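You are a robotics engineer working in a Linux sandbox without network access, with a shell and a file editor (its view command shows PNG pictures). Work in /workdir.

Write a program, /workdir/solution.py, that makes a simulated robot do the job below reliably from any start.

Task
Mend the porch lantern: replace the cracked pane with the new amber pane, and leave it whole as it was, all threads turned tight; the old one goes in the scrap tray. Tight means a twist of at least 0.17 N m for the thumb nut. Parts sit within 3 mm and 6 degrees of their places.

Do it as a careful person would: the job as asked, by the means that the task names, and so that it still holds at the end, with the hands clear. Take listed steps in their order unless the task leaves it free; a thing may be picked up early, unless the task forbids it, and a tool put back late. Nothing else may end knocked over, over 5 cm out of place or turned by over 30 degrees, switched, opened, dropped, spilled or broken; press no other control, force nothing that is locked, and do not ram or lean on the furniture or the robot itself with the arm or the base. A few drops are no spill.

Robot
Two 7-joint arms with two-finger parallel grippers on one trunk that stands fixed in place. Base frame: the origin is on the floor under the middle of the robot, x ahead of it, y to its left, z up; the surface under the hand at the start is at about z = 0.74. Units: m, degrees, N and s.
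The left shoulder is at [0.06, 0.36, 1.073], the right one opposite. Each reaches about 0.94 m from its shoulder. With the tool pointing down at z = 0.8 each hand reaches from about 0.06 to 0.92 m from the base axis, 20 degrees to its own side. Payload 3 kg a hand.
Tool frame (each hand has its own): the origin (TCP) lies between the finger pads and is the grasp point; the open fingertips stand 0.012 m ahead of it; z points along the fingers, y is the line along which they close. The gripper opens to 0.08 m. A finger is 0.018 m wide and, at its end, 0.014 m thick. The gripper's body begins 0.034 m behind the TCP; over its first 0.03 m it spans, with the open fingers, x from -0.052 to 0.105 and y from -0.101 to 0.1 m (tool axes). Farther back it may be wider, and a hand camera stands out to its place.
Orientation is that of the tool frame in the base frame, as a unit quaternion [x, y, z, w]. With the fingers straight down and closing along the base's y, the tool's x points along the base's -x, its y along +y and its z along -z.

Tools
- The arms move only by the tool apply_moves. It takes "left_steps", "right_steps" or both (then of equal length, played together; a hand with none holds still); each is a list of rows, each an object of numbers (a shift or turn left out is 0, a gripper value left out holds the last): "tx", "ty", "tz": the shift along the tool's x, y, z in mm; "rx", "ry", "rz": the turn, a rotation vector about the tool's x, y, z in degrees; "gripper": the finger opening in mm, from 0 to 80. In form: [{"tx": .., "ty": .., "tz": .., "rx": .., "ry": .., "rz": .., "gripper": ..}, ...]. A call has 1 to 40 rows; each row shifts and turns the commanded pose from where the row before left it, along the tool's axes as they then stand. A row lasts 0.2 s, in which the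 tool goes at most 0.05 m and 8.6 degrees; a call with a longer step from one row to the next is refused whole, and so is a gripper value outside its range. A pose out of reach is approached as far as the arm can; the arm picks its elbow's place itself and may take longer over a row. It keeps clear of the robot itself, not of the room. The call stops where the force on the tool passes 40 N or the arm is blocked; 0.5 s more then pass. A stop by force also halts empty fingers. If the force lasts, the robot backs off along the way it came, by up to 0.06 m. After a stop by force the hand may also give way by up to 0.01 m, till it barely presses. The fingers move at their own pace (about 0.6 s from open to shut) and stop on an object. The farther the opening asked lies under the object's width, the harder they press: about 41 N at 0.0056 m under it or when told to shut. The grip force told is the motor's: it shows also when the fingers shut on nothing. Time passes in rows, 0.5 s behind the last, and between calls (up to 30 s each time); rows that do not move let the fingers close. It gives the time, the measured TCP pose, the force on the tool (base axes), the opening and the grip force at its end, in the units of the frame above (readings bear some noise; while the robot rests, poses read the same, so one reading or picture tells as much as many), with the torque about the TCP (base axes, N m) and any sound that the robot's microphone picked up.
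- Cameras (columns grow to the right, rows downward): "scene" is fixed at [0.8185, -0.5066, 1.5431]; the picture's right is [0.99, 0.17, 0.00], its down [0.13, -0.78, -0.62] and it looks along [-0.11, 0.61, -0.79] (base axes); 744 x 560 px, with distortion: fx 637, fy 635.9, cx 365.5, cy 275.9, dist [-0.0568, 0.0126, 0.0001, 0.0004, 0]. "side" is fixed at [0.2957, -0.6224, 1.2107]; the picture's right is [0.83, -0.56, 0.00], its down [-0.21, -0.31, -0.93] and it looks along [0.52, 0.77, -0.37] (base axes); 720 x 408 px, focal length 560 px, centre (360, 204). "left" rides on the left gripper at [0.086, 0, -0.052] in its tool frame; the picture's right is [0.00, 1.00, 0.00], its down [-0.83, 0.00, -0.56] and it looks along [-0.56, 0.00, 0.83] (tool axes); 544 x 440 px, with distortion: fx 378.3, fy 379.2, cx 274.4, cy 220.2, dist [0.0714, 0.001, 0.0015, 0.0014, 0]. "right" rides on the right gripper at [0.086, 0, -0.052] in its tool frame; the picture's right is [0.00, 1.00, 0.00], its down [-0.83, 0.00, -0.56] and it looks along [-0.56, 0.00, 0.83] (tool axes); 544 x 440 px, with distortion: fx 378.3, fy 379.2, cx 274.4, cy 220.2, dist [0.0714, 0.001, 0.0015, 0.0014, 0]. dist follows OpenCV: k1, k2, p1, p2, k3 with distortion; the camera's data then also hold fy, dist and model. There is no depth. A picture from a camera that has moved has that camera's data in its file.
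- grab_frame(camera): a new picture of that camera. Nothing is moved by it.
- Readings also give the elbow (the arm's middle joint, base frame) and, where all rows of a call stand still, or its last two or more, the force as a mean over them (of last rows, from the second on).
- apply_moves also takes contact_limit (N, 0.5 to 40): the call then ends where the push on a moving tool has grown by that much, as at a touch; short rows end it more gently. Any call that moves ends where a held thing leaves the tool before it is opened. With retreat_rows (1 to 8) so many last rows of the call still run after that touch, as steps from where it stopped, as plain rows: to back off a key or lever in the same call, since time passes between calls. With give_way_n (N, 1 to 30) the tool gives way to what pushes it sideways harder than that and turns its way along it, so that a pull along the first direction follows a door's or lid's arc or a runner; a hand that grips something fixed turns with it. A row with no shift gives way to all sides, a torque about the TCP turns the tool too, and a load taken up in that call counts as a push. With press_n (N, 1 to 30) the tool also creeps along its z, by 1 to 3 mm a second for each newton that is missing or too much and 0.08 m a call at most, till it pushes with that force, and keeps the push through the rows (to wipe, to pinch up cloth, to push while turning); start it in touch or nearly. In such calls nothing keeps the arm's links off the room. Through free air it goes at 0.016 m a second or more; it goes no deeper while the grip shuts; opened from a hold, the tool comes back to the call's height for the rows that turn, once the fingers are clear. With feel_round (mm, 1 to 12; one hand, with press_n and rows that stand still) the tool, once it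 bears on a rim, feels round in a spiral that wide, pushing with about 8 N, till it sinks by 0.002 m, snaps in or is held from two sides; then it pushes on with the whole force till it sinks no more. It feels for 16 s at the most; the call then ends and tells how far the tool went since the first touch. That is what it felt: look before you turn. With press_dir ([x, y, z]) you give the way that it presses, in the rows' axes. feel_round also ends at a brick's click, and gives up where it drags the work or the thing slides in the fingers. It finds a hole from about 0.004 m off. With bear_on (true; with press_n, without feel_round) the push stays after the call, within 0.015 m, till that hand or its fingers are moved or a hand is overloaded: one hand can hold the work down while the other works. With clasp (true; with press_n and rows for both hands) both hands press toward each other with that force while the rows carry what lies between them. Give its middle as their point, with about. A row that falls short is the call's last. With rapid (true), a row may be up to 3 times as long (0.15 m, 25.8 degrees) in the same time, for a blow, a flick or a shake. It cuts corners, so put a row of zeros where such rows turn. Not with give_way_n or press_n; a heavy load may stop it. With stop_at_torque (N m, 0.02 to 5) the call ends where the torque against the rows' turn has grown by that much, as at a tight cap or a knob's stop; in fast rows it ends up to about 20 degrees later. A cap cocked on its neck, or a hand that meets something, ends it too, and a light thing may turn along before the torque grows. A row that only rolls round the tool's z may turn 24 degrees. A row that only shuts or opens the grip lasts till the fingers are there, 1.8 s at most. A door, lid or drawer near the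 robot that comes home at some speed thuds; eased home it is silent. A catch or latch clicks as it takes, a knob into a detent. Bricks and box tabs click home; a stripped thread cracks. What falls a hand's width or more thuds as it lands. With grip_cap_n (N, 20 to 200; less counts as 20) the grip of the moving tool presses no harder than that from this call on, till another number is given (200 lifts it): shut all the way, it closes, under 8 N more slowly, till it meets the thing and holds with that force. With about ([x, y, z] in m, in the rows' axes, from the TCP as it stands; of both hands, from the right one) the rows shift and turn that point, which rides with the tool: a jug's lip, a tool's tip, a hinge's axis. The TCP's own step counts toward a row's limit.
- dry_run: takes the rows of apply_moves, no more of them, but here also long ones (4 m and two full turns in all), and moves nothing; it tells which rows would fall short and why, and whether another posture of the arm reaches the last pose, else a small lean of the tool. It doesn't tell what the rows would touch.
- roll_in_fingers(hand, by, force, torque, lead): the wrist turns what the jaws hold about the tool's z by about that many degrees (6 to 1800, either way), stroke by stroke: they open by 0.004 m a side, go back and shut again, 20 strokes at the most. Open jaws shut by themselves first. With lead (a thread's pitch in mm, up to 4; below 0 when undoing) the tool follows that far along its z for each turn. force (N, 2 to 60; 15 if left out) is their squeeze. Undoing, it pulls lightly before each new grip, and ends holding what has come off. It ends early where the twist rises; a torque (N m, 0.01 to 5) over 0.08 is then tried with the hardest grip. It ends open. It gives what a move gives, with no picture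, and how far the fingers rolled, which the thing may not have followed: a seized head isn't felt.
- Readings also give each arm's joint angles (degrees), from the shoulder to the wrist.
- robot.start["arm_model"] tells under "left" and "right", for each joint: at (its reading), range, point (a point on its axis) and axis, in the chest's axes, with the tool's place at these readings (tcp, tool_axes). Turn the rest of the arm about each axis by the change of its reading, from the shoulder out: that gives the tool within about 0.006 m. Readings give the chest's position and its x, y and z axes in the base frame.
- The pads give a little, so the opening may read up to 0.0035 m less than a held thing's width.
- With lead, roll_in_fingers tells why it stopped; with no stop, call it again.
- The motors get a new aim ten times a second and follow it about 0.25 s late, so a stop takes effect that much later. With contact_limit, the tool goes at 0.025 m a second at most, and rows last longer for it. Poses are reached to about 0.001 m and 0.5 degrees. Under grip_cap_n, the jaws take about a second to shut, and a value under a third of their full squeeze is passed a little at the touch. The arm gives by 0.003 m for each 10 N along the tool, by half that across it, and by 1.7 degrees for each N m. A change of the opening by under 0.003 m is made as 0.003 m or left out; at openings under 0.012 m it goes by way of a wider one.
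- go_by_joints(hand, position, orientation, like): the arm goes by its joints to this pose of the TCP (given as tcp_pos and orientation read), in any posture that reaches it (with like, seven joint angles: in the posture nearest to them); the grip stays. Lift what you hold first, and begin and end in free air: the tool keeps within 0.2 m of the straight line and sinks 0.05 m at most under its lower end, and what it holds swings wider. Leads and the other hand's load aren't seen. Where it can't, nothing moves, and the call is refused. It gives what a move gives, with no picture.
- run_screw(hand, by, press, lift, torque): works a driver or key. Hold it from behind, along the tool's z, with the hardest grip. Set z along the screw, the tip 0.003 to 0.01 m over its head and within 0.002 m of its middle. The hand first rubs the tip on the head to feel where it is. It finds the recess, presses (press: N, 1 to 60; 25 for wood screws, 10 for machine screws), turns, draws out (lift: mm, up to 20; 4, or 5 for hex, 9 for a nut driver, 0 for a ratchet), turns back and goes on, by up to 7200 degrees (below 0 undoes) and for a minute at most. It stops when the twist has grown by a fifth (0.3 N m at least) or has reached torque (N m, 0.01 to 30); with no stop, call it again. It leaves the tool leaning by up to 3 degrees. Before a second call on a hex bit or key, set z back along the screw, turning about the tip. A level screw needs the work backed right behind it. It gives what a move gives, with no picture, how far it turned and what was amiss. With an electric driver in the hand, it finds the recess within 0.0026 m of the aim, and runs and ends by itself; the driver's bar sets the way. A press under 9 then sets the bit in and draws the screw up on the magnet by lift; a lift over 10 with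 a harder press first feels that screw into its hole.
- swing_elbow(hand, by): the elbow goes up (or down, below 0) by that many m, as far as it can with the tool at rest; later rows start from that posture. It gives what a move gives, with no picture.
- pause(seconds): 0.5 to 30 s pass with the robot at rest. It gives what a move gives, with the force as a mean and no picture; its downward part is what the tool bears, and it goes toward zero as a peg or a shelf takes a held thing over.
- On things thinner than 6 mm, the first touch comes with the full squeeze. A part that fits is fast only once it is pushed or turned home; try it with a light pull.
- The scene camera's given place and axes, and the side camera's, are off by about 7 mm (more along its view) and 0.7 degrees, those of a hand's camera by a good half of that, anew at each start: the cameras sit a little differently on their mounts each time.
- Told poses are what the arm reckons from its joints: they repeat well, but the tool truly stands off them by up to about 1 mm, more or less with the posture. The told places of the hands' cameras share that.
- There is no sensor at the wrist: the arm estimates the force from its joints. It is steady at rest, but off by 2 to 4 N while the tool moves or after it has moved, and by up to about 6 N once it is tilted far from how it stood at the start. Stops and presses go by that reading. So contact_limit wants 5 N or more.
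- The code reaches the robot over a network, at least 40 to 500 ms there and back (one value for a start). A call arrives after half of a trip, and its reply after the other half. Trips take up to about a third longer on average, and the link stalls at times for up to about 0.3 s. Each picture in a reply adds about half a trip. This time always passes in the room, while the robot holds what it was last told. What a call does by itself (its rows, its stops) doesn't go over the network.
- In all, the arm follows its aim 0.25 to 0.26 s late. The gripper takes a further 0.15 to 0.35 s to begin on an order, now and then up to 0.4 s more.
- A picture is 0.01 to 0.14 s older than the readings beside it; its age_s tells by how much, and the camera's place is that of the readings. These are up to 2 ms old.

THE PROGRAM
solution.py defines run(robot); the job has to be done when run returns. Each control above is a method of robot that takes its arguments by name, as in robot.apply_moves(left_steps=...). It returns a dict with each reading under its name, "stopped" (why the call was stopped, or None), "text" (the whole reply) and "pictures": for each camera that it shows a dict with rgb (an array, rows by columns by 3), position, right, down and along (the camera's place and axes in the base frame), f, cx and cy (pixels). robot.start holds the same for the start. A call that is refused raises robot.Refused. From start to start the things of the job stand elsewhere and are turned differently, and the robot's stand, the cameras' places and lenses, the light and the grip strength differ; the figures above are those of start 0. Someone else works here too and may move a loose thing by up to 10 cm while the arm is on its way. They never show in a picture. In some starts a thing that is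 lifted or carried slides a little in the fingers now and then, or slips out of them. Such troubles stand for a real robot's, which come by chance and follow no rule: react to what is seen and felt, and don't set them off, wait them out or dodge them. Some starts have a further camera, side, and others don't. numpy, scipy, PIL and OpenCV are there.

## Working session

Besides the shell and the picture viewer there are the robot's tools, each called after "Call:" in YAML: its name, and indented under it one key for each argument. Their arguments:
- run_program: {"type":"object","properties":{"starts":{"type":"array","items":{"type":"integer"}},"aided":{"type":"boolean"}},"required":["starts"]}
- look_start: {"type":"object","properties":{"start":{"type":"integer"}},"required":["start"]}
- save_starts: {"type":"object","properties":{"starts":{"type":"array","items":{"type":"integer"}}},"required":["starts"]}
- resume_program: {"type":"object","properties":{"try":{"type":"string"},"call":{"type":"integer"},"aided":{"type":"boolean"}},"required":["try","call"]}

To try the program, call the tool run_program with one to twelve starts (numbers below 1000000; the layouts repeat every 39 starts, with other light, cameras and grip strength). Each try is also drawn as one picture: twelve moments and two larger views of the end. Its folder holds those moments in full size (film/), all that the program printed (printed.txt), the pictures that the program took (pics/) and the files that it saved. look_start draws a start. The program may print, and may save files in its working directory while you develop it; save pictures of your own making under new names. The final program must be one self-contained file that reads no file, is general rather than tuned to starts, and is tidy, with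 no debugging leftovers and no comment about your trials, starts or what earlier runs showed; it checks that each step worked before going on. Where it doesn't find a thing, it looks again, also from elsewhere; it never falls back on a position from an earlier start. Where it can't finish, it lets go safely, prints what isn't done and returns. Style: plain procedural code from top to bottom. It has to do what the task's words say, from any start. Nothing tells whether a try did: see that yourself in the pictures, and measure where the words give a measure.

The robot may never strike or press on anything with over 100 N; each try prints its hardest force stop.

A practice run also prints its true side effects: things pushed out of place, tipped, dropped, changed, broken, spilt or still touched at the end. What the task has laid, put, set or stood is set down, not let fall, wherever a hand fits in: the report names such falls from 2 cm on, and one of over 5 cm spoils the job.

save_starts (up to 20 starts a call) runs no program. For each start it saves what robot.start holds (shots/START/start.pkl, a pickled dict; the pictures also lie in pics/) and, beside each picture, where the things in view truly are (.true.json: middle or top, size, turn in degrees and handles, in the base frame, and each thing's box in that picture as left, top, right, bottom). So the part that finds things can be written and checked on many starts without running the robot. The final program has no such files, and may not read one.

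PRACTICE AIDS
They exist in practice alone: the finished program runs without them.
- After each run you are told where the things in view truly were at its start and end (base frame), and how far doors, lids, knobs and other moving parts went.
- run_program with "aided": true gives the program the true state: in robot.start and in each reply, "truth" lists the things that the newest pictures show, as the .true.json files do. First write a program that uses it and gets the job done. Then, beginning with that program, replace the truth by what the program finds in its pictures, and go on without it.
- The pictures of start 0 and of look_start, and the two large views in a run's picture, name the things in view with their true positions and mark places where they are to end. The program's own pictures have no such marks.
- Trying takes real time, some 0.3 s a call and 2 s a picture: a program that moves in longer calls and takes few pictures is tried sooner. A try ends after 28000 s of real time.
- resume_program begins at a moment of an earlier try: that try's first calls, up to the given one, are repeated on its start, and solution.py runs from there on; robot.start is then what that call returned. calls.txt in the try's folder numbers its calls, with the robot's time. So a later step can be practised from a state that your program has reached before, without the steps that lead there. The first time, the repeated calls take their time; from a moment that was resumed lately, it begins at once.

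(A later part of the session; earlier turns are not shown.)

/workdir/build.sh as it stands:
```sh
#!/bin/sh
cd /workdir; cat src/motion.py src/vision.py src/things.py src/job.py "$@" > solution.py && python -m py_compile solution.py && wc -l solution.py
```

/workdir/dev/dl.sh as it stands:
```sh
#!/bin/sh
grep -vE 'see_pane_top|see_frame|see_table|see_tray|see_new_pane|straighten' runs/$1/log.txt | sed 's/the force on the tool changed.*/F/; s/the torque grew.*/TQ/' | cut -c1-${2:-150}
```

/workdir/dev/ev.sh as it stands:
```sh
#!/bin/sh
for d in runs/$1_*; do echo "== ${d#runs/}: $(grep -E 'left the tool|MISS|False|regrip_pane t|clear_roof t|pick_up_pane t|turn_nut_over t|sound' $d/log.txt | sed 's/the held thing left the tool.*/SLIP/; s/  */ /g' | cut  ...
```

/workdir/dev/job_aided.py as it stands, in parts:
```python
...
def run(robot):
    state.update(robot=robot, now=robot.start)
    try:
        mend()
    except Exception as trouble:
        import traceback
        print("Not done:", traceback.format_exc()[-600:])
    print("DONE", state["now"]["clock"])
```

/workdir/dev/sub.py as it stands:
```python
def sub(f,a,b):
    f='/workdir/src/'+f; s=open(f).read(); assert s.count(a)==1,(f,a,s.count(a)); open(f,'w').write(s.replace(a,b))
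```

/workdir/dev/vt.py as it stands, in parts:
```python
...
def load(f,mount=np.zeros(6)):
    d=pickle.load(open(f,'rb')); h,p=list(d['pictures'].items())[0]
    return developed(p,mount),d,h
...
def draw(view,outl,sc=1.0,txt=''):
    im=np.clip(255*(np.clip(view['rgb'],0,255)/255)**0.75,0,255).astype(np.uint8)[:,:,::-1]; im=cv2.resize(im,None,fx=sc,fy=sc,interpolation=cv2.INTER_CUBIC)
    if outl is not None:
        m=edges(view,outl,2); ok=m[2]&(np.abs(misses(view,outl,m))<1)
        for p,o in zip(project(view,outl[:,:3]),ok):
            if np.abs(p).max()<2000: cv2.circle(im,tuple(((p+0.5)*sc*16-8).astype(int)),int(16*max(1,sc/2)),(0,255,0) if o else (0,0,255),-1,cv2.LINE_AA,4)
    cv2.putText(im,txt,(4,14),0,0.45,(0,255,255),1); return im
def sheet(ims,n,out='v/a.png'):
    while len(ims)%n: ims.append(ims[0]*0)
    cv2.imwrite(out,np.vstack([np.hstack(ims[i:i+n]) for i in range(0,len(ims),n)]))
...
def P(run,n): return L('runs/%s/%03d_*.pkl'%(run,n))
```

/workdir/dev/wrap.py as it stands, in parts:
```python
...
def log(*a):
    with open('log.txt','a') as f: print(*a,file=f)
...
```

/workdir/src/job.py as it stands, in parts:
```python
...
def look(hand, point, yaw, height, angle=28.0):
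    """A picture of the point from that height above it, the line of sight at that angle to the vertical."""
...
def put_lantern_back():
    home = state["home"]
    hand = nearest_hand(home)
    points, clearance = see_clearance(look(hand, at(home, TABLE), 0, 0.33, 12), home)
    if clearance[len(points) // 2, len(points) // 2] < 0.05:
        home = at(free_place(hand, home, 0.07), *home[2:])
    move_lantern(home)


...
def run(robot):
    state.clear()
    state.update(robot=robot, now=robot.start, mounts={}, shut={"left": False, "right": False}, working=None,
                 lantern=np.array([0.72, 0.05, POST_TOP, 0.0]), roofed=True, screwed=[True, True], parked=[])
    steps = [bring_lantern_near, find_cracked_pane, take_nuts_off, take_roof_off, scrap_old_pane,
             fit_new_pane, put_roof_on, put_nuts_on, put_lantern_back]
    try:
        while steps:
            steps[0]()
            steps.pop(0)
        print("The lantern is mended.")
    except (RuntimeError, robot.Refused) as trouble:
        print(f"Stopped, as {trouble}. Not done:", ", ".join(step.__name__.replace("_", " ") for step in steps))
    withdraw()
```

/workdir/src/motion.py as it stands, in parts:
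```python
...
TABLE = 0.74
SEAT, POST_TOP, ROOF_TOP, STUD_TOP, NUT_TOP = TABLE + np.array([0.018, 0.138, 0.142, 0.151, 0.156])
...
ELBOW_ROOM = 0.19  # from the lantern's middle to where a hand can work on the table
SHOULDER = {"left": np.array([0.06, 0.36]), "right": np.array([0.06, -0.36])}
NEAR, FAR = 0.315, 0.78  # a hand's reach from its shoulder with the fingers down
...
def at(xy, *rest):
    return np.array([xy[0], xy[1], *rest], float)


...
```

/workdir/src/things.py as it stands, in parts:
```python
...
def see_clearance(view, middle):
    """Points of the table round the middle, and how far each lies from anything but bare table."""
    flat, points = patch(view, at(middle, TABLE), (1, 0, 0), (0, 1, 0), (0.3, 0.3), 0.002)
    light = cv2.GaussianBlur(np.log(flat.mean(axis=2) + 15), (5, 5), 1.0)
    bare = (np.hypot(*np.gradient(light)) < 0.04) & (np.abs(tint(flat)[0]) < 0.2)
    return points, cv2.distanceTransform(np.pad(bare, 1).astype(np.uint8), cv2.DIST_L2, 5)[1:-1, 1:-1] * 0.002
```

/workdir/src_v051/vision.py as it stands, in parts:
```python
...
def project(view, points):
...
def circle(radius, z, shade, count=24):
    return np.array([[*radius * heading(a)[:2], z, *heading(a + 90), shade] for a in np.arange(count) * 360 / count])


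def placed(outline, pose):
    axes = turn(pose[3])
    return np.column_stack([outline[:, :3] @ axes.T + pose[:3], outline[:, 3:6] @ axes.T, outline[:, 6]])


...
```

```bash
cd /workdir && ls runs/059_start70/*.pkl | sed -n 50,56p && cat > /tmp/a.py <<'E'
exec(open('dev/vt.py').read())
ims=[]
for n in (52,53):
    v,d,h=P('059_start70',n); home=d['state']['home']
    pts,cl=see_clearance(v,home); print(h,project(v,at(home,TABLE)),cl[150,150],v['position'])
    im=draw(v,placed(circle(0.07,0,0),at(home,TABLE,0)))
    ims.append(im)
sheet(ims,2)
E
python /tmp/a.py
```

```text
runs/059_start70/050_find_lantern.pkl
runs/059_start70/051_tighten.pkl
runs/059_start70/052_put_lantern_back.pkl
runs/059_start70/053_free_place.pkl
runs/059_start70/054_find_lantern.pkl
runs/059_start70/055_grasp_knob.pkl
runs/059_start70/056_find_lantern.pkl
left [271.72  71.36] 0.046000004 [0.65 0.05 1.08]
left [274.24 153.55] 0.094337985 [0.55 0.05 1.15]
```

View /workdir/v/a.png

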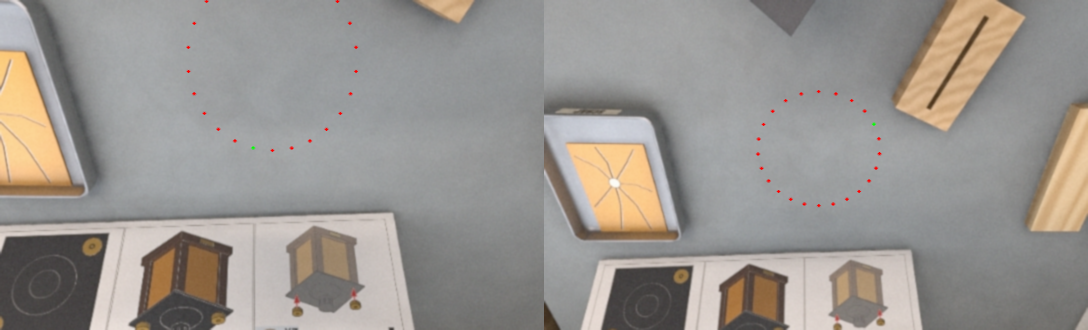

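```bash
cd /workdir && cat > /tmp/a.py <<'E'
import glob,pickle,re,numpy as np
for d in sorted(glob.glob('runs/05[268]_*')):
    t=open(d+'/log.txt').read()
    m=re.search(r'> put_lantern_back.*\n(?: free_place #\d+ \[(.*)\]\n)?',t)
    fs=sorted(glob.glob(d+'/*put_lantern_back.pkl'))
    if not m or not fs: continue
    h=pickle.load(open(fs[0],'rb'))['state']['home']
    print(d[5:],np.round(h[:2],3), np.round((np.array(m.group(1).split(),float)-h[:2])*1000) if m.group(1) else None,end=' | ')
E
python /tmp/a.py
```

```text
052_start39 [0.728 0.046] [-0.  0.] | 052_start40 [0.678 0.046] [ 0. -0.] | 052_start41 [ 0.778 -0.054] [-2.  0.] | 052_start42 [0.679 0.045] [-0.  0.] | 052_start43 [0.728 0.045] [0. 0.] | 052_start44 [0.678 0.045] [-0.  0.] | 052_start45 [0.778 0.095] [-0. -0.] | 052_start46 [0.678 0.047] None | 052_start47 [ 0.678 -0.005] [0. 0.] | 052_start48 [0.678 0.045] [-0.  0.] | 056_start49 [0.778 0.095] [-0.  0.] | 056_start51 [ 0.728 -0.056] None | 056_start52 [0.728 0.045] [ 0. -0.] | 056_start53 [0.678 0.045] [-0.  0.] | 056_start54 [0.678 0.045] None | 056_start55 [0.678 0.045] [-0.  0.] | 056_start56 [0.678 0.145] [ 0. -0.] | 056_start57 [0.678 0.096] [ 0. -0.] | 056_start58 [0.679 0.146] [-0.  0.] | 058_start59 [ 0.678 -0.005] [-0.  0.] | 058_start60 [0.729 0.095] [0. 0.] | 058_start61 [0.677 0.095] [0. 0.] | 058_start62 [ 0.68  -0.006] [-0.  0.] | 058_start63 [ 0.679 -0.054] [0. 0.] | 058_start64 [0.679 0.045] [0. 0.] | 058_start65 [ 0.679 -0.004] None | 058_start66 [ 0.727 -0.054] [ 0. -0.] | 058_start67 [0.678 0.095] [ 0. -0.] | 058_start68 [0.728 0.095] [-0.  0.] | 058_start69 [0.728 0.096] [-0. -0.] | 
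```

```bash
cd /workdir && cat > /tmp/e.py <<'E'
exec(open('dev/sub.py').read())
sub('job.py',"""see_clearance(look(hand, at(home, TABLE), 0, 0.33, 12), home)
    if clearance[len(points) // 2, len(points) // 2] < 0.05:""","""see_clearance(look(hand, at(home, TABLE), 0, 0.4, 24), home)
    if clearance[len(points) // 2, len(points) // 2] < 0.065:""")
E
python /tmp/e.py && ./build.sh dev/wrap.py && cp -r src src_v060 && df -h /workdir | tail -1; du -sh runs
```

```text
1596 solution.py
/dev/vda        252G  8.2G   73G  11% /
6.6G	runs
```

Call:
run_program:
  starts: [71,72,73,74,75,76,77,78,79,80,81,82]
  aided: true

```text
start 71: the program ran to its end; ended at 1300 s after 691 calls; force stops 0; side effects: none; picture: runs/060_start71/film.png
truly, at the start (base frame, m): amber pane middle [0.699, 0.286, 0.807], turned -31.0 degrees; amber pane middle [0.678, 0.099, 0.817], turned 0.0 degrees; amber pane middle [0.678, 0.191, 0.817], turned -180.0 degrees; lantern roof middle [0.678, 0.145, 0.905], turned -90.0 degrees; thumb nut middle [0.632, 0.191, 0.889], turned -90.0 degrees; thumb nut middle [0.724, 0.099, 0.889], turned -90.0 degrees; cracked pane middle [0.632, 0.145, 0.817], turned -90.0 degrees; scrap tray top [0.708, -0.09, 0.744], turned -90.0 degrees; pane stand middle [0.701, 0.288, 0.755], turned -31.0 degrees; lantern frame middle [0.678, 0.145, 0.815], turned -90.0 degrees; pine blank middle [0.698, 0.433, 0.749], turned 0.0 degrees
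truly, at the end (base frame, m): amber pane middle [0.632, 0.144, 0.817], turned 90.0 degrees; amber pane middle [0.679, 0.099, 0.817], turned 1.0 degrees; lantern roof middle [0.679, 0.145, 0.905], turned -90.0 degrees; thumb nut middle [0.632, 0.191, 0.889], turned 120.0 degrees; thumb nut middle [0.725, 0.099, 0.889], turned 13.0 degrees; cracked pane middle [0.725, -0.089, 0.745], turned 90.0 degrees; scrap tray top [0.708, -0.09, 0.744], turned -90.0 degrees; star knob middle [0.57, 0.645, 0.752], turned 90.0 degrees; stop peg middle [0.658, 0.568, 0.767], turned -90.0 degrees; aluminum fence middle [0.698, 0.517, 0.766], turned 0.0 degrees
The lantern is mended.
clock 1300.4 pics 112 cpu 124

start 72: the program ran to its end; ended at 1396 s after 745 calls; force stops 0; side effects: none; picture: runs/060_start72/film.png
truly, at the start (base frame, m): amber pane middle [0.801, 0.109, 0.807], turned 5.0 degrees; amber pane middle [0.678, -0.051, 0.817], turned 0.0 degrees; amber pane middle [0.724, -0.005, 0.817], turned 90.0 degrees; amber pane middle [0.678, 0.041, 0.817], turned -180.0 degrees; lantern roof middle [0.678, -0.005, 0.905], turned -90.0 degrees; thumb nut middle [0.632, 0.041, 0.889], turned -90.0 degrees; thumb nut middle [0.724, -0.051, 0.889], turned -90.0 degrees; cracked pane middle [0.632, -0.005, 0.817], turned -90.0 degrees; scrap tray top [0.708, -0.24, 0.744], turned -90.0 degrees; pine blank middle [0.698, 0.283, 0.749], turned 0.0 degrees; aluminum fence middle [0.698, 0.367, 0.766], turned 0.0 degrees; lantern frame middle [0.678, -0.005, 0.815], turned -90.0 degrees; pane stand middle [0.8, 0.112, 0.755], turned 5.0 degrees; stop peg middle [0.658, 0.418, 0.767], turned -90.0 degrees; peg holder middle [0.698, 0.39, 0.75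], turned -90.0 degrees; stop peg middle [0.738, 0.418, 0.767], turned -90.0 degrees
truly, at the end (base frame, m): amber pane middle [0.631, -0.004, 0.817], turned 91.0 degrees; amber pane middle [0.678, -0.049, 0.817], turned 1.0 degrees; amber pane middle [0.724, -0.002, 0.817], turned 91.0 degrees; lantern roof middle [0.678, -0.003, 0.905], turned -89.0 degrees; thumb nut middle [0.631, 0.042, 0.889], turned 69.0 degrees; thumb nut middle [0.724, -0.049, 0.889], turned 49.0 degrees; cracked pane middle [0.725, -0.241, 0.745], turned 90.0 degrees; scrap tray top [0.708, -0.24, 0.744], turned -90.0 degrees; star knob middle [0.57, 0.495, 0.752], turned 90.0 degrees
The lantern is mended.
clock 1396.2 pics 118 cpu 158

start 73: the program ran to its end; ended at 1312 s after 760 calls; force stops 0; side effects: none; picture: runs/060_start73/film.png
truly, at the start (base frame, m): amber pane middle [0.766, 0.199, 0.807], turned -31.0 degrees; amber pane middle [0.678, -0.001, 0.817], turned 0.0 degrees; amber pane middle [0.678, 0.091, 0.817], turned -180.0 degrees; lantern roof middle [0.678, 0.045, 0.905], turned -90.0 degrees; thumb nut middle [0.632, 0.091, 0.889], turned -90.0 degrees; thumb nut middle [0.724, -0.001, 0.889], turned -90.0 degrees; cracked pane middle [0.632, 0.045, 0.817], turned -90.0 degrees; scrap tray top [0.708, -0.19, 0.744], turned -90.0 degrees; scrap tray middle [0.708, -0.19, 0.752], turned -90.0 degrees; aluminum fence middle [0.698, 0.417, 0.766], turned 0.0 degrees; pine blank middle [0.698, 0.333, 0.749], turned 0.0 degrees; stop peg middle [0.658, 0.468, 0.767], turned -90.0 degrees; peg holder middle [0.698, 0.44, 0.75], turned -90.0 degrees; lantern frame middle [0.678, 0.045, 0.815], turned -90.0 degrees
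truly, at the end (base frame, m): amber pane middle [0.632, 0.045, 0.817], turned 90.0 degrees; amber pane middle [0.678, -0.001, 0.817], turned 0.0 degrees; lantern roof middle [0.678, 0.045, 0.905], turned -90.0 degrees; thumb nut middle [0.632, 0.091, 0.889], turned 114.0 degrees; thumb nut middle [0.724, -0.001, 0.889], turned 20.0 degrees; cracked pane middle [0.725, -0.192, 0.745], turned 90.0 degrees; scrap tray top [0.708, -0.19, 0.744], turned -90.0 degrees; star knob middle [0.57, 0.545, 0.752], turned 90.0 degrees; stop peg middle [0.658, 0.468, 0.767], turned -90.0 degrees
The lantern is mended.
clock 1312.2 pics 116 cpu 126

start 74: the program ran to its end; ended at 1319 s after 733 calls; force stops 0; side effects: none; picture: runs/060_start74/film.png
truly, at the start (base frame, m): amber pane middle [0.809, 0.222, 0.807], turned 13.0 degrees; amber pane middle [0.678, -0.001, 0.817], turned 0.0 degrees; amber pane middle [0.678, 0.091, 0.817], turned -180.0 degrees; lantern roof middle [0.678, 0.045, 0.905], turned -90.0 degrees; thumb nut middle [0.632, 0.091, 0.889], turned -90.0 degrees; thumb nut middle [0.724, -0.001, 0.889], turned -90.0 degrees; cracked pane middle [0.632, 0.045, 0.817], turned -90.0 degrees; scrap tray top [0.708, -0.19, 0.744], turned -90.0 degrees; scrap tray middle [0.708, -0.19, 0.752], turned -90.0 degrees; lantern frame middle [0.678, 0.045, 0.815], turned -90.0 degrees; lantern leaflet middle [0.94, -0.059, 0.873], turned -90.0 degrees
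truly, at the end (base frame, m): amber pane middle [0.631, 0.043, 0.817], turned 90.0 degrees; amber pane middle [0.678, -0.003, 0.817], turned 0.0 degrees; lantern roof middle [0.678, 0.043, 0.905], turned -90.0 degrees; thumb nut middle [0.631, 0.089, 0.889], turned 80.0 degrees; thumb nut middle [0.724, -0.003, 0.889], turned 50.0 degrees; cracked pane middle [0.726, -0.188, 0.745], turned 90.0 degrees; scrap tray top [0.709, -0.19, 0.744], turned -90.0 degrees; star knob middle [0.57, 0.545, 0.752], turned 90.0 degrees; stop peg middle [0.658, 0.468, 0.767], turned -90.0 degrees
The lantern is mended.
clock 1319.4 pics 117 cpu 123

start 75: the program ran to its end; ended at 1570 s after 817 calls; force stops 0; side effects: none; picture: runs/060_start75/film.png
truly, at the start (base frame, m): amber pane middle [0.731, 0.168, 0.807], turned 5.0 degrees; amber pane middle [0.728, -0.051, 0.817], turned 0.0 degrees; amber pane middle [0.728, 0.041, 0.817], turned -180.0 degrees; lantern roof middle [0.728, -0.005, 0.905], turned -90.0 degrees; thumb nut middle [0.682, 0.041, 0.889], turned -90.0 degrees; thumb nut middle [0.774, -0.051, 0.889], turned -90.0 degrees; cracked pane middle [0.682, -0.005, 0.817], turned -90.0 degrees; scrap tray top [0.758, -0.24, 0.744], turned -90.0 degrees; aluminum fence middle [0.748, 0.367, 0.766], turned 0.0 degrees; stop peg middle [0.708, 0.418, 0.767], turned -90.0 degrees; scrap tray middle [0.758, -0.24, 0.752], turned -90.0 degrees; pine blank middle [0.748, 0.283, 0.749], turned 0.0 degrees; pane stand middle [0.731, 0.171, 0.755], turned 5.0 degrees; peg holder middle [0.748, 0.39, 0.75], turned -90.0 degrees; star knob middle [0.62, 0.495, 0.752], turned 90.0 degrees; stop peg middle [0.788, 0.418, 0.767], turned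 -90.0 degrees
truly, at the end (base frame, m): amber pane middle [0.683, -0.004, 0.817], turned 90.0 degrees; amber pane middle [0.729, -0.051, 0.817], turned 0.0 degrees; lantern roof middle [0.729, -0.005, 0.905], turned -90.0 degrees; thumb nut middle [0.683, 0.041, 0.889], turned 109.0 degrees; thumb nut middle [0.775, -0.051, 0.889], turned -127.0 degrees; cracked pane middle [0.775, -0.239, 0.745], turned 90.0 degrees; scrap tray top [0.758, -0.24, 0.744], turned -90.0 degrees
The lantern is mended.
clock 1570.4 pics 142 cpu 134

start 76: the program ran to its end; ended at 1241 s after 690 calls; force stops 0; side effects: none; picture: runs/060_start76/film.png
truly, at the start (base frame, m): amber pane middle [0.728, 0.198, 0.807], turned 19.0 degrees; amber pane middle [0.678, -0.001, 0.817], turned 0.0 degrees; amber pane middle [0.678, 0.091, 0.817], turned -180.0 degrees; lantern roof middle [0.678, 0.045, 0.905], turned -90.0 degrees; thumb nut middle [0.632, 0.091, 0.889], turned -90.0 degrees; thumb nut middle [0.724, -0.001, 0.889], turned -90.0 degrees; cracked pane middle [0.632, 0.045, 0.817], turned -90.0 degrees; scrap tray top [0.708, -0.19, 0.744], turned -90.0 degrees; aluminum fence middle [0.698, 0.417, 0.766], turned 0.0 degrees; stop peg middle [0.658, 0.468, 0.767], turned -90.0 degrees; pine blank middle [0.698, 0.333, 0.749], turned 0.0 degrees; peg holder middle [0.698, 0.44, 0.75], turned -90.0 degrees; stop peg middle [0.738, 0.468, 0.767], turned -90.0 degrees; pane stand middle [0.727, 0.201, 0.755], turned 19.0 degrees; scrap tray middle [0.708, -0.19, 0.752], turned -90.0 degrees; star knob middle [0.57, 0.545, 0.752], turned 90.0 degrees
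truly, at the end (base frame, m): amber pane middle [0.633, 0.045, 0.817], turned 90.0 degrees; lantern roof middle [0.678, 0.046, 0.905], turned -90.0 degrees; thumb nut middle [0.632, 0.092, 0.889], turned 80.0 degrees; thumb nut middle [0.725, 0.0, 0.889], turned 53.0 degrees; cracked pane middle [0.725, -0.191, 0.745], turned 90.0 degrees; scrap tray top [0.708, -0.19, 0.744], turned -90.0 degrees
The lantern is mended.
clock 1241.0 pics 110 cpu 119

start 77: the program ran to its end; ended at 1418 s after 773 calls; force stops 0; side effects: none; picture: runs/060_start77/film.png
truly, at the start (base frame, m): amber pane middle [0.832, 0.153, 0.807], turned 16.0 degrees; amber pane middle [0.728, -0.051, 0.817], turned 0.0 degrees; amber pane middle [0.774, -0.005, 0.817], turned 90.0 degrees; amber pane middle [0.728, 0.041, 0.817], turned -180.0 degrees; lantern roof middle [0.728, -0.005, 0.905], turned -90.0 degrees; thumb nut middle [0.682, 0.041, 0.889], turned -90.0 degrees; thumb nut middle [0.774, -0.051, 0.889], turned -90.0 degrees; cracked pane middle [0.682, -0.005, 0.817], turned -90.0 degrees; scrap tray top [0.758, -0.24, 0.744], turned -90.0 degrees; aluminum fence middle [0.748, 0.367, 0.766], turned 0.0 degrees; pine blank middle [0.748, 0.283, 0.749], turned 0.0 degrees; stop peg middle [0.708, 0.418, 0.767], turned -90.0 degrees; peg holder middle [0.748, 0.39, 0.75], turned -90.0 degrees; stop peg middle [0.788, 0.418, 0.767], turned -90.0 degrees; star knob middle [0.62, 0.495, 0.752], turned 90.0 degrees; scrap tray middle [0.758, -0.24, 0.752], turned -90.0 degrees
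truly, at the end (base frame, m): amber pane middle [0.683, -0.002, 0.817], turned 89.0 degrees; amber pane middle [0.729, -0.049, 0.817], turned -1.0 degrees; amber pane middle [0.775, -0.002, 0.817], turned 89.0 degrees; amber pane middle [0.73, 0.044, 0.817], turned 179.0 degrees; lantern roof middle [0.729, -0.003, 0.905], turned -90.0 degrees; thumb nut middle [0.684, 0.044, 0.889], turned 77.0 degrees; thumb nut middle [0.775, -0.049, 0.889], turned 37.0 degrees; cracked pane middle [0.776, -0.242, 0.745], turned -90.0 degrees; scrap tray top [0.759, -0.24, 0.744], turned -90.0 degrees; star knob middle [0.62, 0.495, 0.752], turned 90.0 degrees
The lantern is mended.
clock 1417.6 pics 126 cpu 134

start 78: the program ran to its end; ended at 1649 s after 775 calls; force stops 0; side effects: none; picture: runs/060_start78/film.png
truly, at the start (base frame, m): amber pane middle [0.752, 0.181, 0.807], turned 36.0 degrees; amber pane middle [0.728, -0.001, 0.817], turned 0.0 degrees; amber pane middle [0.774, 0.045, 0.817], turned 90.0 degrees; amber pane middle [0.728, 0.091, 0.817], turned -180.0 degrees; lantern roof middle [0.728, 0.045, 0.905], turned -90.0 degrees; thumb nut middle [0.682, 0.091, 0.889], turned -90.0 degrees; thumb nut middle [0.774, -0.001, 0.889], turned -90.0 degrees; cracked pane middle [0.682, 0.045, 0.817], turned -90.0 degrees; scrap tray top [0.768, -0.101, 0.744], turned 95.0 degrees; aluminum fence middle [0.748, 0.417, 0.766], turned 0.0 degrees; pine blank middle [0.748, 0.333, 0.749], turned 0.0 degrees; stop peg middle [0.708, 0.468, 0.767], turned -90.0 degrees; pane stand middle [0.75, 0.184, 0.755], turned 36.0 degrees; peg holder middle [0.748, 0.44, 0.75], turned -90.0 degrees; scrap tray middle [0.768, -0.101, 0.752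], turned 95.0 degrees; star knob middle [0.62, 0.545, 0.752], turned 90.0 degrees
truly, at the end (base frame, m): amber pane middle [0.682, 0.045, 0.817], turned 90.0 degrees; amber pane middle [0.728, -0.001, 0.817], turned 0.0 degrees; amber pane middle [0.775, 0.045, 0.817], turned 90.0 degrees; amber pane middle [0.728, 0.091, 0.817], turned 180.0 degrees; lantern roof middle [0.728, 0.045, 0.905], turned -90.0 degrees; thumb nut middle [0.774, -0.001, 0.889], turned 101.0 degrees; thumb nut middle [0.682, 0.091, 0.889], turned 149.0 degrees; cracked pane middle [0.785, -0.098, 0.745], turned 95.0 degrees; scrap tray top [0.768, -0.101, 0.744], turned 95.0 degrees; star knob middle [0.62, 0.545, 0.752], turned 90.0 degrees
The lantern is mended.
clock 1648.9 pics 131 cpu 130

start 79: the program ran to its end; ended at 1311 s after 645 calls; force stops 0; side effects: none; picture: runs/060_start79/film.png
truly, at the start (base frame, m): amber pane middle [0.634, 0.169, 0.807], turned -22.0 degrees; amber pane middle [0.678, -0.001, 0.817], turned 0.0 degrees; amber pane middle [0.678, 0.091, 0.817], turned -180.0 degrees; lantern roof middle [0.678, 0.045, 0.905], turned -90.0 degrees; thumb nut middle [0.632, 0.091, 0.889], turned -90.0 degrees; thumb nut middle [0.724, -0.001, 0.889], turned -90.0 degrees; cracked pane middle [0.632, 0.045, 0.817], turned -90.0 degrees; scrap tray top [0.708, -0.19, 0.744], turned -90.0 degrees; pane stand middle [0.635, 0.172, 0.755], turned -22.0 degrees; pine blank middle [0.698, 0.333, 0.749], turned 0.0 degrees; aluminum fence middle [0.698, 0.417, 0.766], turned 0.0 degrees; stop peg middle [0.658, 0.468, 0.767], turned -90.0 degrees; peg holder middle [0.698, 0.44, 0.75], turned -90.0 degrees; scrap tray middle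 [0.708, -0.19, 0.752], turned -90.0 degrees; stop peg middle [0.738, 0.468, 0.767], turned -90.0 degrees; lantern frame middle [0.678, 0.045, 0.815], turned -90.0 degrees
truly, at the end (base frame, m): amber pane middle [0.633, 0.045, 0.817], turned 90.0 degrees; amber pane middle [0.678, -0.001, 0.817], turned 0.0 degrees; amber pane middle [0.679, 0.092, 0.817], turned 180.0 degrees; lantern roof middle [0.678, 0.045, 0.905], turned -90.0 degrees; thumb nut middle [0.633, 0.091, 0.889], turned 110.0 degrees; thumb nut middle [0.725, -0.001, 0.889], turned 53.0 degrees; cracked pane middle [0.725, -0.191, 0.745], turned 90.0 degrees; scrap tray top [0.708, -0.19, 0.744], turned -90.0 degrees; star knob middle [0.57, 0.545, 0.752], turned 90.0 degrees; stop peg middle [0.658, 0.468, 0.767], turned -90.0 degrees
The lantern is mended.
clock 1310.8 pics 108 cpu 122

start 80: the program ran to its end; ended at 1753 s after 950 calls; force stops 0; side effects: none; picture: runs/060_start80/film.png
truly, at the start (base frame, m): amber pane middle [0.672, 0.105, 0.807], turned 5.0 degrees; amber pane middle [0.778, -0.101, 0.817], turned 0.0 degrees; amber pane middle [0.778, -0.009, 0.817], turned -180.0 degrees; lantern roof middle [0.778, -0.055, 0.905], turned -90.0 degrees; thumb nut middle [0.732, -0.009, 0.889], turned -90.0 degrees; thumb nut middle [0.824, -0.101, 0.889], turned -90.0 degrees; cracked pane middle [0.732, -0.055, 0.817], turned -90.0 degrees; scrap tray top [0.808, -0.29, 0.744], turned -90.0 degrees; pane stand middle [0.672, 0.108, 0.755], turned 5.0 degrees; aluminum fence middle [0.798, 0.317, 0.766], turned 0.0 degrees; stop peg middle [0.758, 0.368, 0.767], turned -90.0 degrees; scrap tray middle [0.808, -0.29, 0.752], turned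 -90.0 degrees; pine blank middle [0.798, 0.233, 0.749], turned 0.0 degrees; lantern frame middle [0.778, -0.055, 0.815], turned -90.0 degrees; star knob middle [0.67, 0.445, 0.752], turned 90.0 degrees; peg holder middle [0.798, 0.34, 0.75], turned -90.0 degrees
truly, at the end (base frame, m): amber pane middle [0.731, -0.055, 0.817], turned 90.0 degrees; amber pane middle [0.777, -0.1, 0.817], turned 0.0 degrees; lantern roof middle [0.777, -0.054, 0.905], turned -90.0 degrees; thumb nut middle [0.731, -0.009, 0.889], turned -40.0 degrees; thumb nut middle [0.823, -0.1, 0.889], turned -123.0 degrees; cracked pane middle [0.825, -0.291, 0.745], turned 90.0 degrees; scrap tray top [0.808, -0.29, 0.744], turned -90.0 degrees
The lantern is mended.
clock 1752.5 pics 161 cpu 138

start 81: the program ran to its end; ended at 1370 s after 685 calls; force stops 0; side effects: none; picture: runs/060_start81/film.png
truly, at the start (base frame, m): amber pane middle [0.722, 0.176, 0.807], turned 35.0 degrees; amber pane middle [0.678, -0.001, 0.817], turned 0.0 degrees; amber pane middle [0.724, 0.045, 0.817], turned 90.0 degrees; amber pane middle [0.678, 0.091, 0.817], turned -180.0 degrees; lantern roof middle [0.678, 0.045, 0.905], turned -90.0 degrees; thumb nut middle [0.632, 0.091, 0.889], turned -90.0 degrees; thumb nut middle [0.724, -0.001, 0.889], turned -90.0 degrees; cracked pane middle [0.632, 0.045, 0.817], turned -90.0 degrees; scrap tray top [0.708, -0.19, 0.744], turned -90.0 degrees; scrap tray middle [0.708, -0.19, 0.752], turned -90.0 degrees; aluminum fence middle [0.698, 0.417, 0.766], turned 0.0 degrees; pine blank middle [0.698, 0.333, 0.749], turned 0.0 degrees; stop peg middle [0.658, 0.468, 0.767], turned -90.0 degrees; pane stand middle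 [0.72, 0.178, 0.755], turned 35.0 degrees; lantern leaflet middle [0.927, -0.102, 0.873], turned -94.0 degrees; peg holder middle [0.698, 0.44, 0.75], turned -90.0 degrees
truly, at the end (base frame, m): amber pane middle [0.633, 0.045, 0.817], turned 90.0 degrees; amber pane middle [0.679, -0.001, 0.817], turned 0.0 degrees; amber pane middle [0.725, 0.045, 0.817], turned 90.0 degrees; lantern roof middle [0.678, 0.045, 0.905], turned -90.0 degrees; thumb nut middle [0.632, 0.091, 0.889], turned 83.0 degrees; thumb nut middle [0.724, -0.001, 0.889], turned 37.0 degrees; cracked pane middle [0.725, -0.191, 0.745], turned 90.0 degrees; scrap tray top [0.708, -0.19, 0.744], turned -90.0 degrees; star knob middle [0.57, 0.545, 0.752], turned 90.0 degrees; stop peg middle [0.658, 0.468, 0.767], turned -90.0 degrees
The lantern is mended.
clock 1369.5 pics 112 cpu 121

start 82: the program ran to its end; ended at 1222 s after 691 calls; force stops 0; side effects: none; picture: runs/060_start82/film.png
truly, at the start (base frame, m): amber pane middle [0.705, 0.167, 0.807], turned 18.0 degrees; amber pane middle [0.728, -0.001, 0.817], turned 0.0 degrees; amber pane middle [0.728, 0.091, 0.817], turned -180.0 degrees; lantern roof middle [0.728, 0.045, 0.905], turned -90.0 degrees; thumb nut middle [0.682, 0.091, 0.889], turned -90.0 degrees; thumb nut middle [0.774, -0.001, 0.889], turned -90.0 degrees; cracked pane middle [0.682, 0.045, 0.817], turned -90.0 degrees; scrap tray top [0.758, -0.19, 0.744], turned -90.0 degrees; pane stand middle [0.704, 0.17, 0.755], turned 18.0 degrees; scrap tray middle [0.758, -0.19, 0.752], turned -90.0 degrees; lantern frame middle [0.728, 0.045, 0.815], turned -90.0 degrees
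truly, at the end (base frame, m): amber pane middle [0.682, 0.046, 0.817], turned 90.0 degrees; lantern roof middle [0.728, 0.046, 0.905], turned -90.0 degrees; thumb nut middle [0.682, 0.093, 0.889], turned 91.0 degrees; thumb nut middle [0.774, 0.001, 0.889], turned 81.0 degrees; cracked pane middle [0.775, -0.189, 0.745], turned 90.0 degrees; scrap tray top [0.758, -0.19, 0.744], turned -90.0 degrees
The lantern is mended.
clock 1222.0 pics 109 cpu 115
```

```bash
cd /workdir && sh dev/ev.sh 060; ls runs/060_start81/film
```

```text
== 060_start71: 
== 060_start72: 
== 060_start73:  lower_into_slots #65 False; > regrip_pane t692 left 0.1019;
== 060_start74: 
== 060_start75:  ! t366 l [0.4839 0.2137 0.8978] y-0 w0.0 SLIP; set_down #38 False; > clear_roof t368; ! t520 l [0.5427 0.1699 0.9597] y0 w0.0 SLIP; set_down #47 False; > clear_roof t522; ! t954 l [0.5341 0.1841 0.9599] y-36 w0.0 SLIP; start_nut #95 False; > clear_roof t954;
== 060_start76: 
== 060_start77:  ! t618 r [0.6188 -0.2366 0.9098] y90 w0.0 SLIP; lies_in_tray #58 False; > pick_up_pane t633 [0.6188 -0.2366 0.9098] True; ! t862 r [0.4157 -0.2101 0.8734] y66 w0.0 SLIP;
== 060_start78:  ! t562 l [0.4242 0.2245 0.7937] y-0 w0.0 SLIP; set_down #43 False; > clear_roof t565; grasp MISS t939 [0.4260 0.2242 0.8152] w0.0444;
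== 060_start79: 
== 060_start80:  ! t837 l [0.4794 0.1390 0.8534] y-28 w0.0 SLIP; start_nut #80 False; > clear_roof t837; ! t887 l [0.4780 0.1360 0.8673] y-26 w0.0 SLIP; start_nut #88 False; > clear_roof t887; > turn_nut_over t940 True; centre_nut #96 False; ! t1263 l [0.5401 0.0948 0.9598] y-14 w0.0 SLIP; start_nut #116 False; > clear_roof t1263; ! t1346 l [0.5342 0.1287 0.8603] y-99 w0.0 SLIP; set_down #127 False; > clear_roof t1349; > turn_nut_over t1436 True; ! t1437 l [0.4988 0.1628 0.8674] y-33 w0.0 SLIP; centre_nut #139 False;
== 060_start81: 
== 060_start82: 
00_0s.png
01_39s.png
02_90s.png
03_146s.png
04_213s.png
05_298s.png
06_471s.png
07_659s.png
08_820s.png
09_959s.png
10_1182s.png
11_1370s.png
```

View /workdir/runs/060_start81/film.png

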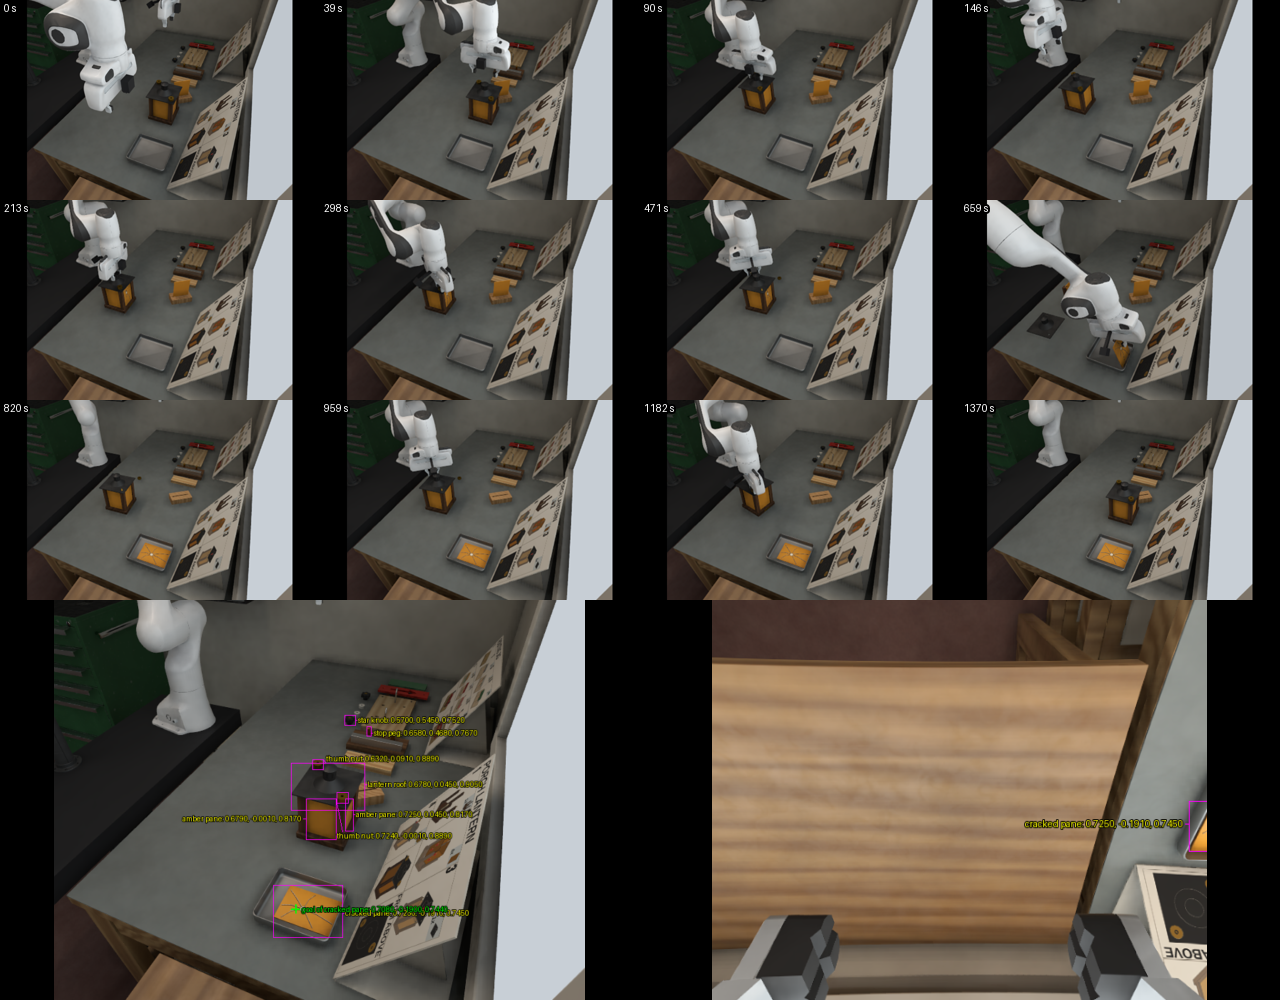

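```bash
cd /workdir && cat > /tmp/a.py <<'E'
import glob,pickle,re,numpy as np
for d in sorted(glob.glob('runs/05[268]_*')+glob.glob('runs/060_*')):
    last={}; out=[]
    for f in sorted(glob.glob(d+'/*.pkl')):
        p=pickle.load(open(f,'rb'))
        for t in p.get('truth') or []:
            if 'centre' not in t or t['name'] not in('scrap tray','pane stand','lantern leaflet','lantern frame','pine blank','lantern roof'): continue
            c=np.array(t['centre'])
            if t['name'] in last:
                c0,f0=last[t['name']]
                dist=np.hypot(*(c-c0)[:2])
                own=t['name'] in('lantern frame','lantern roof') and (dist>0.12 or 'grasp_knob' in f0)
                if dist>0.015 and not own: out.append('%s %s>%s %.0fmm'%(t['name'].split()[-1],f0.split('/')[-1][:-4],f.split('/')[-1][:3],dist*1000))
            last[t['name']]=c,f
    if out: print(d[5:],'; '.join(out)[:330])
E
python /tmp/a.py; sh dev/dl.sh 060_start78 130 | grep -n -B8 -A8 'MISS'
```

```text
052_start39 roof 070_find_lantern>071 67mm
052_start40 roof 153_grasp_nut_on_stud>154 16mm; frame 153_grasp_nut_on_stud>154 16mm
052_start41 roof 130_grasp_nut_on_stud>131 22mm; frame 130_grasp_nut_on_stud>131 22mm; roof 147_grasp_nut_on_stud>148 25mm; frame 147_grasp_nut_on_stud>148 25mm
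052_start42 roof 037_grasp_nut_on_stud>038 17mm; frame 037_grasp_nut_on_stud>038 17mm; tray 055_grasp_wall>056 53mm; roof 112_grasp_nut_on_stud>113 17mm; frame 112_grasp_nut_on_stud>113 16mm
052_start43 roof 085_grasp_nut_on_stud>086 18mm; frame 085_grasp_nut_on_stud>086 18mm; roof 101_grasp_nut_on_stud>102 24mm; frame 101_grasp_nut_on_stud>102 24mm
052_start44 roof 088_grasp_nut_on_stud>089 20mm; frame 088_grasp_nut_on_stud>089 20mm; roof 104_grasp_nut_on_stud>105 21mm; frame 104_grasp_nut_on_stud>105 22mm
052_start45 roof 107_grasp_nut_on_stud>108 19mm; frame 107_grasp_nut_on_stud>108 19mm; roof 150_grasp_nut_on_stud>151 16mm; frame 150_grasp_nut_on_stud>151 16mm
052_start46 roof 088_grasp_nut_on_stud>089 21mm; frame 088_grasp_nut_on_stud>089 21mm; roof 104_grasp_nut_on_stud>105 26mm; frame 104_grasp_nut_on_stud>105 26mm
052_start47 roof 090_grasp_nut_on_stud>091 17mm; frame 090_grasp_nut_on_stud>091 17mm
052_start48 roof 091_grasp_nut_on_stud>092 21mm; frame 091_grasp_nut_on_stud>092 21mm; roof 109_grasp_nut_on_stud>110 23mm; frame 109_grasp_nut_on_stud>110 23mm
056_start49 roof 088_grasp_nut_on_stud>089 27mm; frame 088_grasp_nut_on_stud>089 27mm
056_start51 roof 116_grasp_nut_on_stud>117 16mm; frame 116_grasp_nut_on_stud>117 16mm; roof 140_grasp_nut_on_stud>141 23mm; frame 140_grasp_nut_on_stud>141 23mm
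056_start52 roof 087_grasp_nut_on_stud>088 16mm; roof 103_grasp_nut_on_stud>104 21mm; frame 103_grasp_nut_on_stud>104 21mm
056_start53 roof 101_grasp_nut_on_stud>102 22mm; frame 101_grasp_nut_on_stud>102 22mm; roof 117_grasp_nut_on_stud>118 24mm; frame 117_grasp_nut_on_stud>118 24mm
056_start54 roof 087_grasp_nut_on_stud>088 16mm; frame 087_grasp_nut_on_stud>088 16mm; roof 101_grasp_nut_on_stud>102 24mm; frame 101_grasp_nut_on_stud>102 24mm
056_start55 roof 105_grasp_nut_on_stud>106 21mm; frame 105_grasp_nut_on_stud>106 20mm
056_start56 roof 102_grasp_nut_on_stud>103 20mm; frame 102_grasp_nut_on_stud>103 21mm; roof 126_grasp_nut_on_stud>127 15mm; frame 126_grasp_nut_on_stud>127 16mm
056_start57 roof 086_grasp_nut_on_stud>087 20mm; frame 086_grasp_nut_on_stud>087 21mm; roof 102_grasp_nut_on_stud>103 21mm; frame 102_grasp_nut_on_stud>103 21mm
056_start58 roof 092_grasp_nut_on_stud>093 18mm; frame 092_grasp_nut_on_stud>093 18mm; roof 106_grasp_nut_on_stud>107 18mm; frame 106_grasp_nut_on_stud>107 18mm
058_start59 roof 089_grasp_nut_on_stud>090 40mm; frame 089_grasp_nut_on_stud>090 39mm
058_start60 roof 090_grasp_nut_on_stud>091 21mm; frame 090_grasp_nut_on_stud>091 21mm; frame 106_grasp_nut_on_stud>107 16mm
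058_start61 roof 091_grasp_nut_on_stud>092 36mm; frame 091_grasp_nut_on_stud>092 35mm; frame 106_grasp_nut_on_stud>107 15mm
058_start62 roof 093_grasp_nut_on_stud>094 20mm; frame 093_grasp_nut_on_stud>094 20mm; roof 109_grasp_nut_on_stud>110 23mm; frame 109_grasp_nut_on_stud>110 23mm
058_start63 roof 091_grasp_nut_on_stud>092 19mm; frame 091_grasp_nut_on_stud>092 19mm; roof 107_grasp_nut_on_stud>108 25mm; frame 107_grasp_nut_on_stud>108 25mm
058_start64 roof 089_grasp_nut_on_stud>090 30mm; frame 089_grasp_nut_on_stud>090 32mm; roof 106_grasp_nut_on_stud>107 25mm; frame 106_grasp_nut_on_stud>107 25mm
058_start65 roof 100_grasp_nut_on_stud>101 21mm; frame 100_grasp_nut_on_stud>101 19mm
058_start66 roof 089_grasp_nut_on_stud>090 20mm; frame 089_grasp_nut_on_stud>090 20mm; roof 113_grasp_nut_on_stud>114 23mm; frame 113_grasp_nut_on_stud>114 23mm
058_start68 roof 088_grasp_nut_on_stud>089 24mm; frame 088_grasp_nut_on_stud>089 24mm; roof 104_grasp_nut_on_stud>105 22mm; frame 104_grasp_nut_on_stud>105 22mm
058_start69 roof 106_grasp_nut_on_stud>107 18mm; frame 106_grasp_nut_on_stud>107 18mm
060_start71 roof 090_grasp_nut_on_stud>091 17mm; frame 090_grasp_nut_on_stud>091 18mm
060_start72 roof 094_grasp_nut_on_stud>095 16mm; frame 094_grasp_nut_on_stud>095 16mm; roof 110_grasp_nut_on_stud>111 22mm; frame 110_grasp_nut_on_stud>111 22mm
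060_start73 roof 092_grasp_nut_on_stud>093 18mm; frame 092_grasp_nut_on_stud>093 17mm; roof 108_grasp_nut_on_stud>109 25mm; frame 108_grasp_nut_on_stud>109 25mm
060_start74 roof 088_grasp_nut_on_stud>089 18mm; frame 088_grasp_nut_on_stud>089 18mm; roof 108_grasp_nut_on_stud>109 30mm; frame 108_grasp_nut_on_stud>109 30mm
060_start75 roof 118_grasp_nut_on_stud>119 20mm; frame 118_grasp_nut_on_stud>119 20mm; roof 134_grasp_nut_on_stud>135 22mm; frame 134_grasp_nut_on_stud>135 21mm
060_start77 roof 102_grasp_nut_on_stud>103 17mm; frame 102_grasp_nut_on_stud>103 16mm; roof 118_grasp_nut_on_stud>119 18mm; frame 118_grasp_nut_on_stud>119 19mm
060_start78 roof 096_grasp_nut_on_stud>097 18mm; frame 096_grasp_nut_on_stud>097 18mm; roof 123_grasp_nut_on_stud>124 21mm; frame 123_grasp_nut_on_stud>124 22mm
060_start79 roof 086_grasp_nut_on_stud>087 16mm; frame 086_grasp_nut_on_stud>087 17mm; roof 100_grasp_nut_on_stud>101 16mm; frame 100_grasp_nut_on_stud>101 17mm
060_start80 roof 109_grasp_nut_on_stud>110 16mm; frame 109_grasp_nut_on_stud>110 16mm; roof 152_grasp_nut_on_stud>153 33mm; frame 152_grasp_nut_on_stud>153 34mm
060_start81 roof 088_grasp_nut_on_stud>089 17mm; frame 088_grasp_nut_on_stud>089 16mm; roof 104_grasp_nut_on_stud>105 20mm; frame 104_grasp_nut_on_stud>105 20mm
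060_start82 roof 087_grasp_nut_on_stud>088 23mm; frame 087_grasp_nut_on_stud>088 22mm
102- see_stud #78 [0.5418 -0.0173 0.8910]
103- see_stud #79 [0.4465 0.0716 0.8910]
104-> put_nuts_on t915
105- see_roof #80 [0.4952 0.0276 0.8780 181.6] q0.95 T:roof d[1.2, 0.6] z0.905 y92 t0
106- > start_nut t924 1
107-  > fetch_nut t924
108-   see_nuts_on #81 ([0.5382 -0.0256 0.7490],[0.4850 0.2650 0.7490],[0.4255 0.2245 0.7490])
109-   see_nuts_on #82 ([0.4855 0.2647 0.7490])
110:   grasp MISS t939 [0.4260 0.2242 0.8152] w0.0444
111-   see_nuts_on #83 ([0.5356 -0.0250 0.7490],[0.4848 0.2653 0.7490],[0.3625 0.1541 0.7490])
112-   free_place #84 [0.4258 0.2217]
113-   see_nuts_on #85 ([0.4848 0.2653 0.7490])
114-   grasp ok t967 [0.4841 0.2655 0.7551] w0.0229
115-    ! t982 l [0.4251 0.2220 0.7547] y-0 w0.0229 F
116-   set_down #85 True
117-   see_nuts_on #86 ([0.5364 -0.0236 0.7490],[0.4262 0.2221 0.7490],[0.3630 0.1541 0.7490])
118-   see_nuts_on #87 ([0.4254 0.2219 0.7490])
```

```bash
cd /workdir && cat > /tmp/a.py <<'E'
import glob,re,collections,os
C=collections.Counter(); n=0; ns=0; rows=[]
for d in sorted(glob.glob('runs/0[3-9]*')):
    if not os.path.exists(d+'/log.txt'): continue
    t=open(d+'/log.txt').read().split('\n')
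    if not t[0].startswith('> bring_lantern_near'): continue
    n+=1; step=''; any_=0
    for l in t:
        if l.startswith('> '): step=l.split()[1]
        if 'left the tool' in l:
            C[step]+=1; any_=1
            if 'roof' in step or 'lantern' in step or step in('fit_new_pane','scrap_old_pane'): rows.append(d[5:]+' '+step+' '+' '.join(l.split()[1:6]))
    ns+=any_
print(n,ns,C); print('\n'.join(rows))
E
python /tmp/a.py
```

```text
63 20 Counter({'put_nuts_on': 22, 'take_nuts_off': 12, 'put_roof_on': 5, 'fit_new_pane': 3, 'scrap_old_pane': 2, 'take_roof_off': 1})
050_start38 put_roof_on t742 r [0.4145 -0.2095 0.9608]
052_start40 fit_new_pane t705 l [0.5806 0.0258 1.0213]
052_start41 scrap_old_pane t705 r [0.6733 -0.1251 0.9780]
052_start42 put_roof_on t784 r [0.3575 -0.1721 0.9037]
052_start42 put_roof_on t812 r [0.3579 -0.1736 0.9432]
056_start50 fit_new_pane t730 l [0.5764 0.0262 1.0311]
056_start51 put_roof_on t881 r [0.4148 -0.2351 0.9033]
056_start53 fit_new_pane t726 l [0.5761 0.0330 1.0293]
058_start66 take_roof_off t575 r [0.4136 -0.2351 0.9100]
060_start77 scrap_old_pane t618 r [0.6188 -0.2366 0.9098]
060_start77 put_roof_on t862 r [0.4157 -0.2101 0.8734]
```

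```bash
cd /workdir && cat > /tmp/e.py <<'E'
exec(open('dev/sub.py').read())
sub('motion.py',"""SHOULDER = {""","""AHEAD = (0.72, 0.05)  # the table ahead of the robot, where the search for the lantern begins
SHOULDER = {""")
sub('job.py',"lantern=np.array([0.72, 0.05, POST_TOP, 0.0])","lantern=at(AHEAD, POST_TOP, 0)")
sub('job.py',"except (RuntimeError, robot.Refused) as trouble:","except Exception as trouble:")
E
python /tmp/e.py && ./build.sh && python - <<'E'
import ast,re
s=open('/workdir/solution.py').read(); t=ast.parse(s)
names=[n.name for n in t.body if isinstance(n,ast.FunctionDef)]+[x.id for n in t.body if isinstance(n,ast.Assign) for tg in n.targets for x in ast.walk(tg) if isinstance(x,ast.Name)]
print('unused',[n for n in names if len(re.findall(r'\b'+n+r'\b',s))<2])
for f in t.body:
    if isinstance(f,ast.FunctionDef):
        st={x.id for x in ast.walk(f) if isinstance(x,ast.Name) and isinstance(x.ctx,ast.Store)}|{a.arg for a in f.args.args}
        ld={x.id for x in ast.walk(f) if isinstance(x,ast.Name) and isinstance(x.ctx,ast.Load)}
        u=st-ld-{'_'}
        if u: print(f.name,u)
print(max(len(l) for l in s.split('\n')))
E
./build.sh dev/wrap.py; rm -rf runs/03* runs/04*; du -sh runs
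```

```text
1534 solution.py
unused ['run']
candidates {'score'}
132
1597 solution.py
6.9G	runs
```

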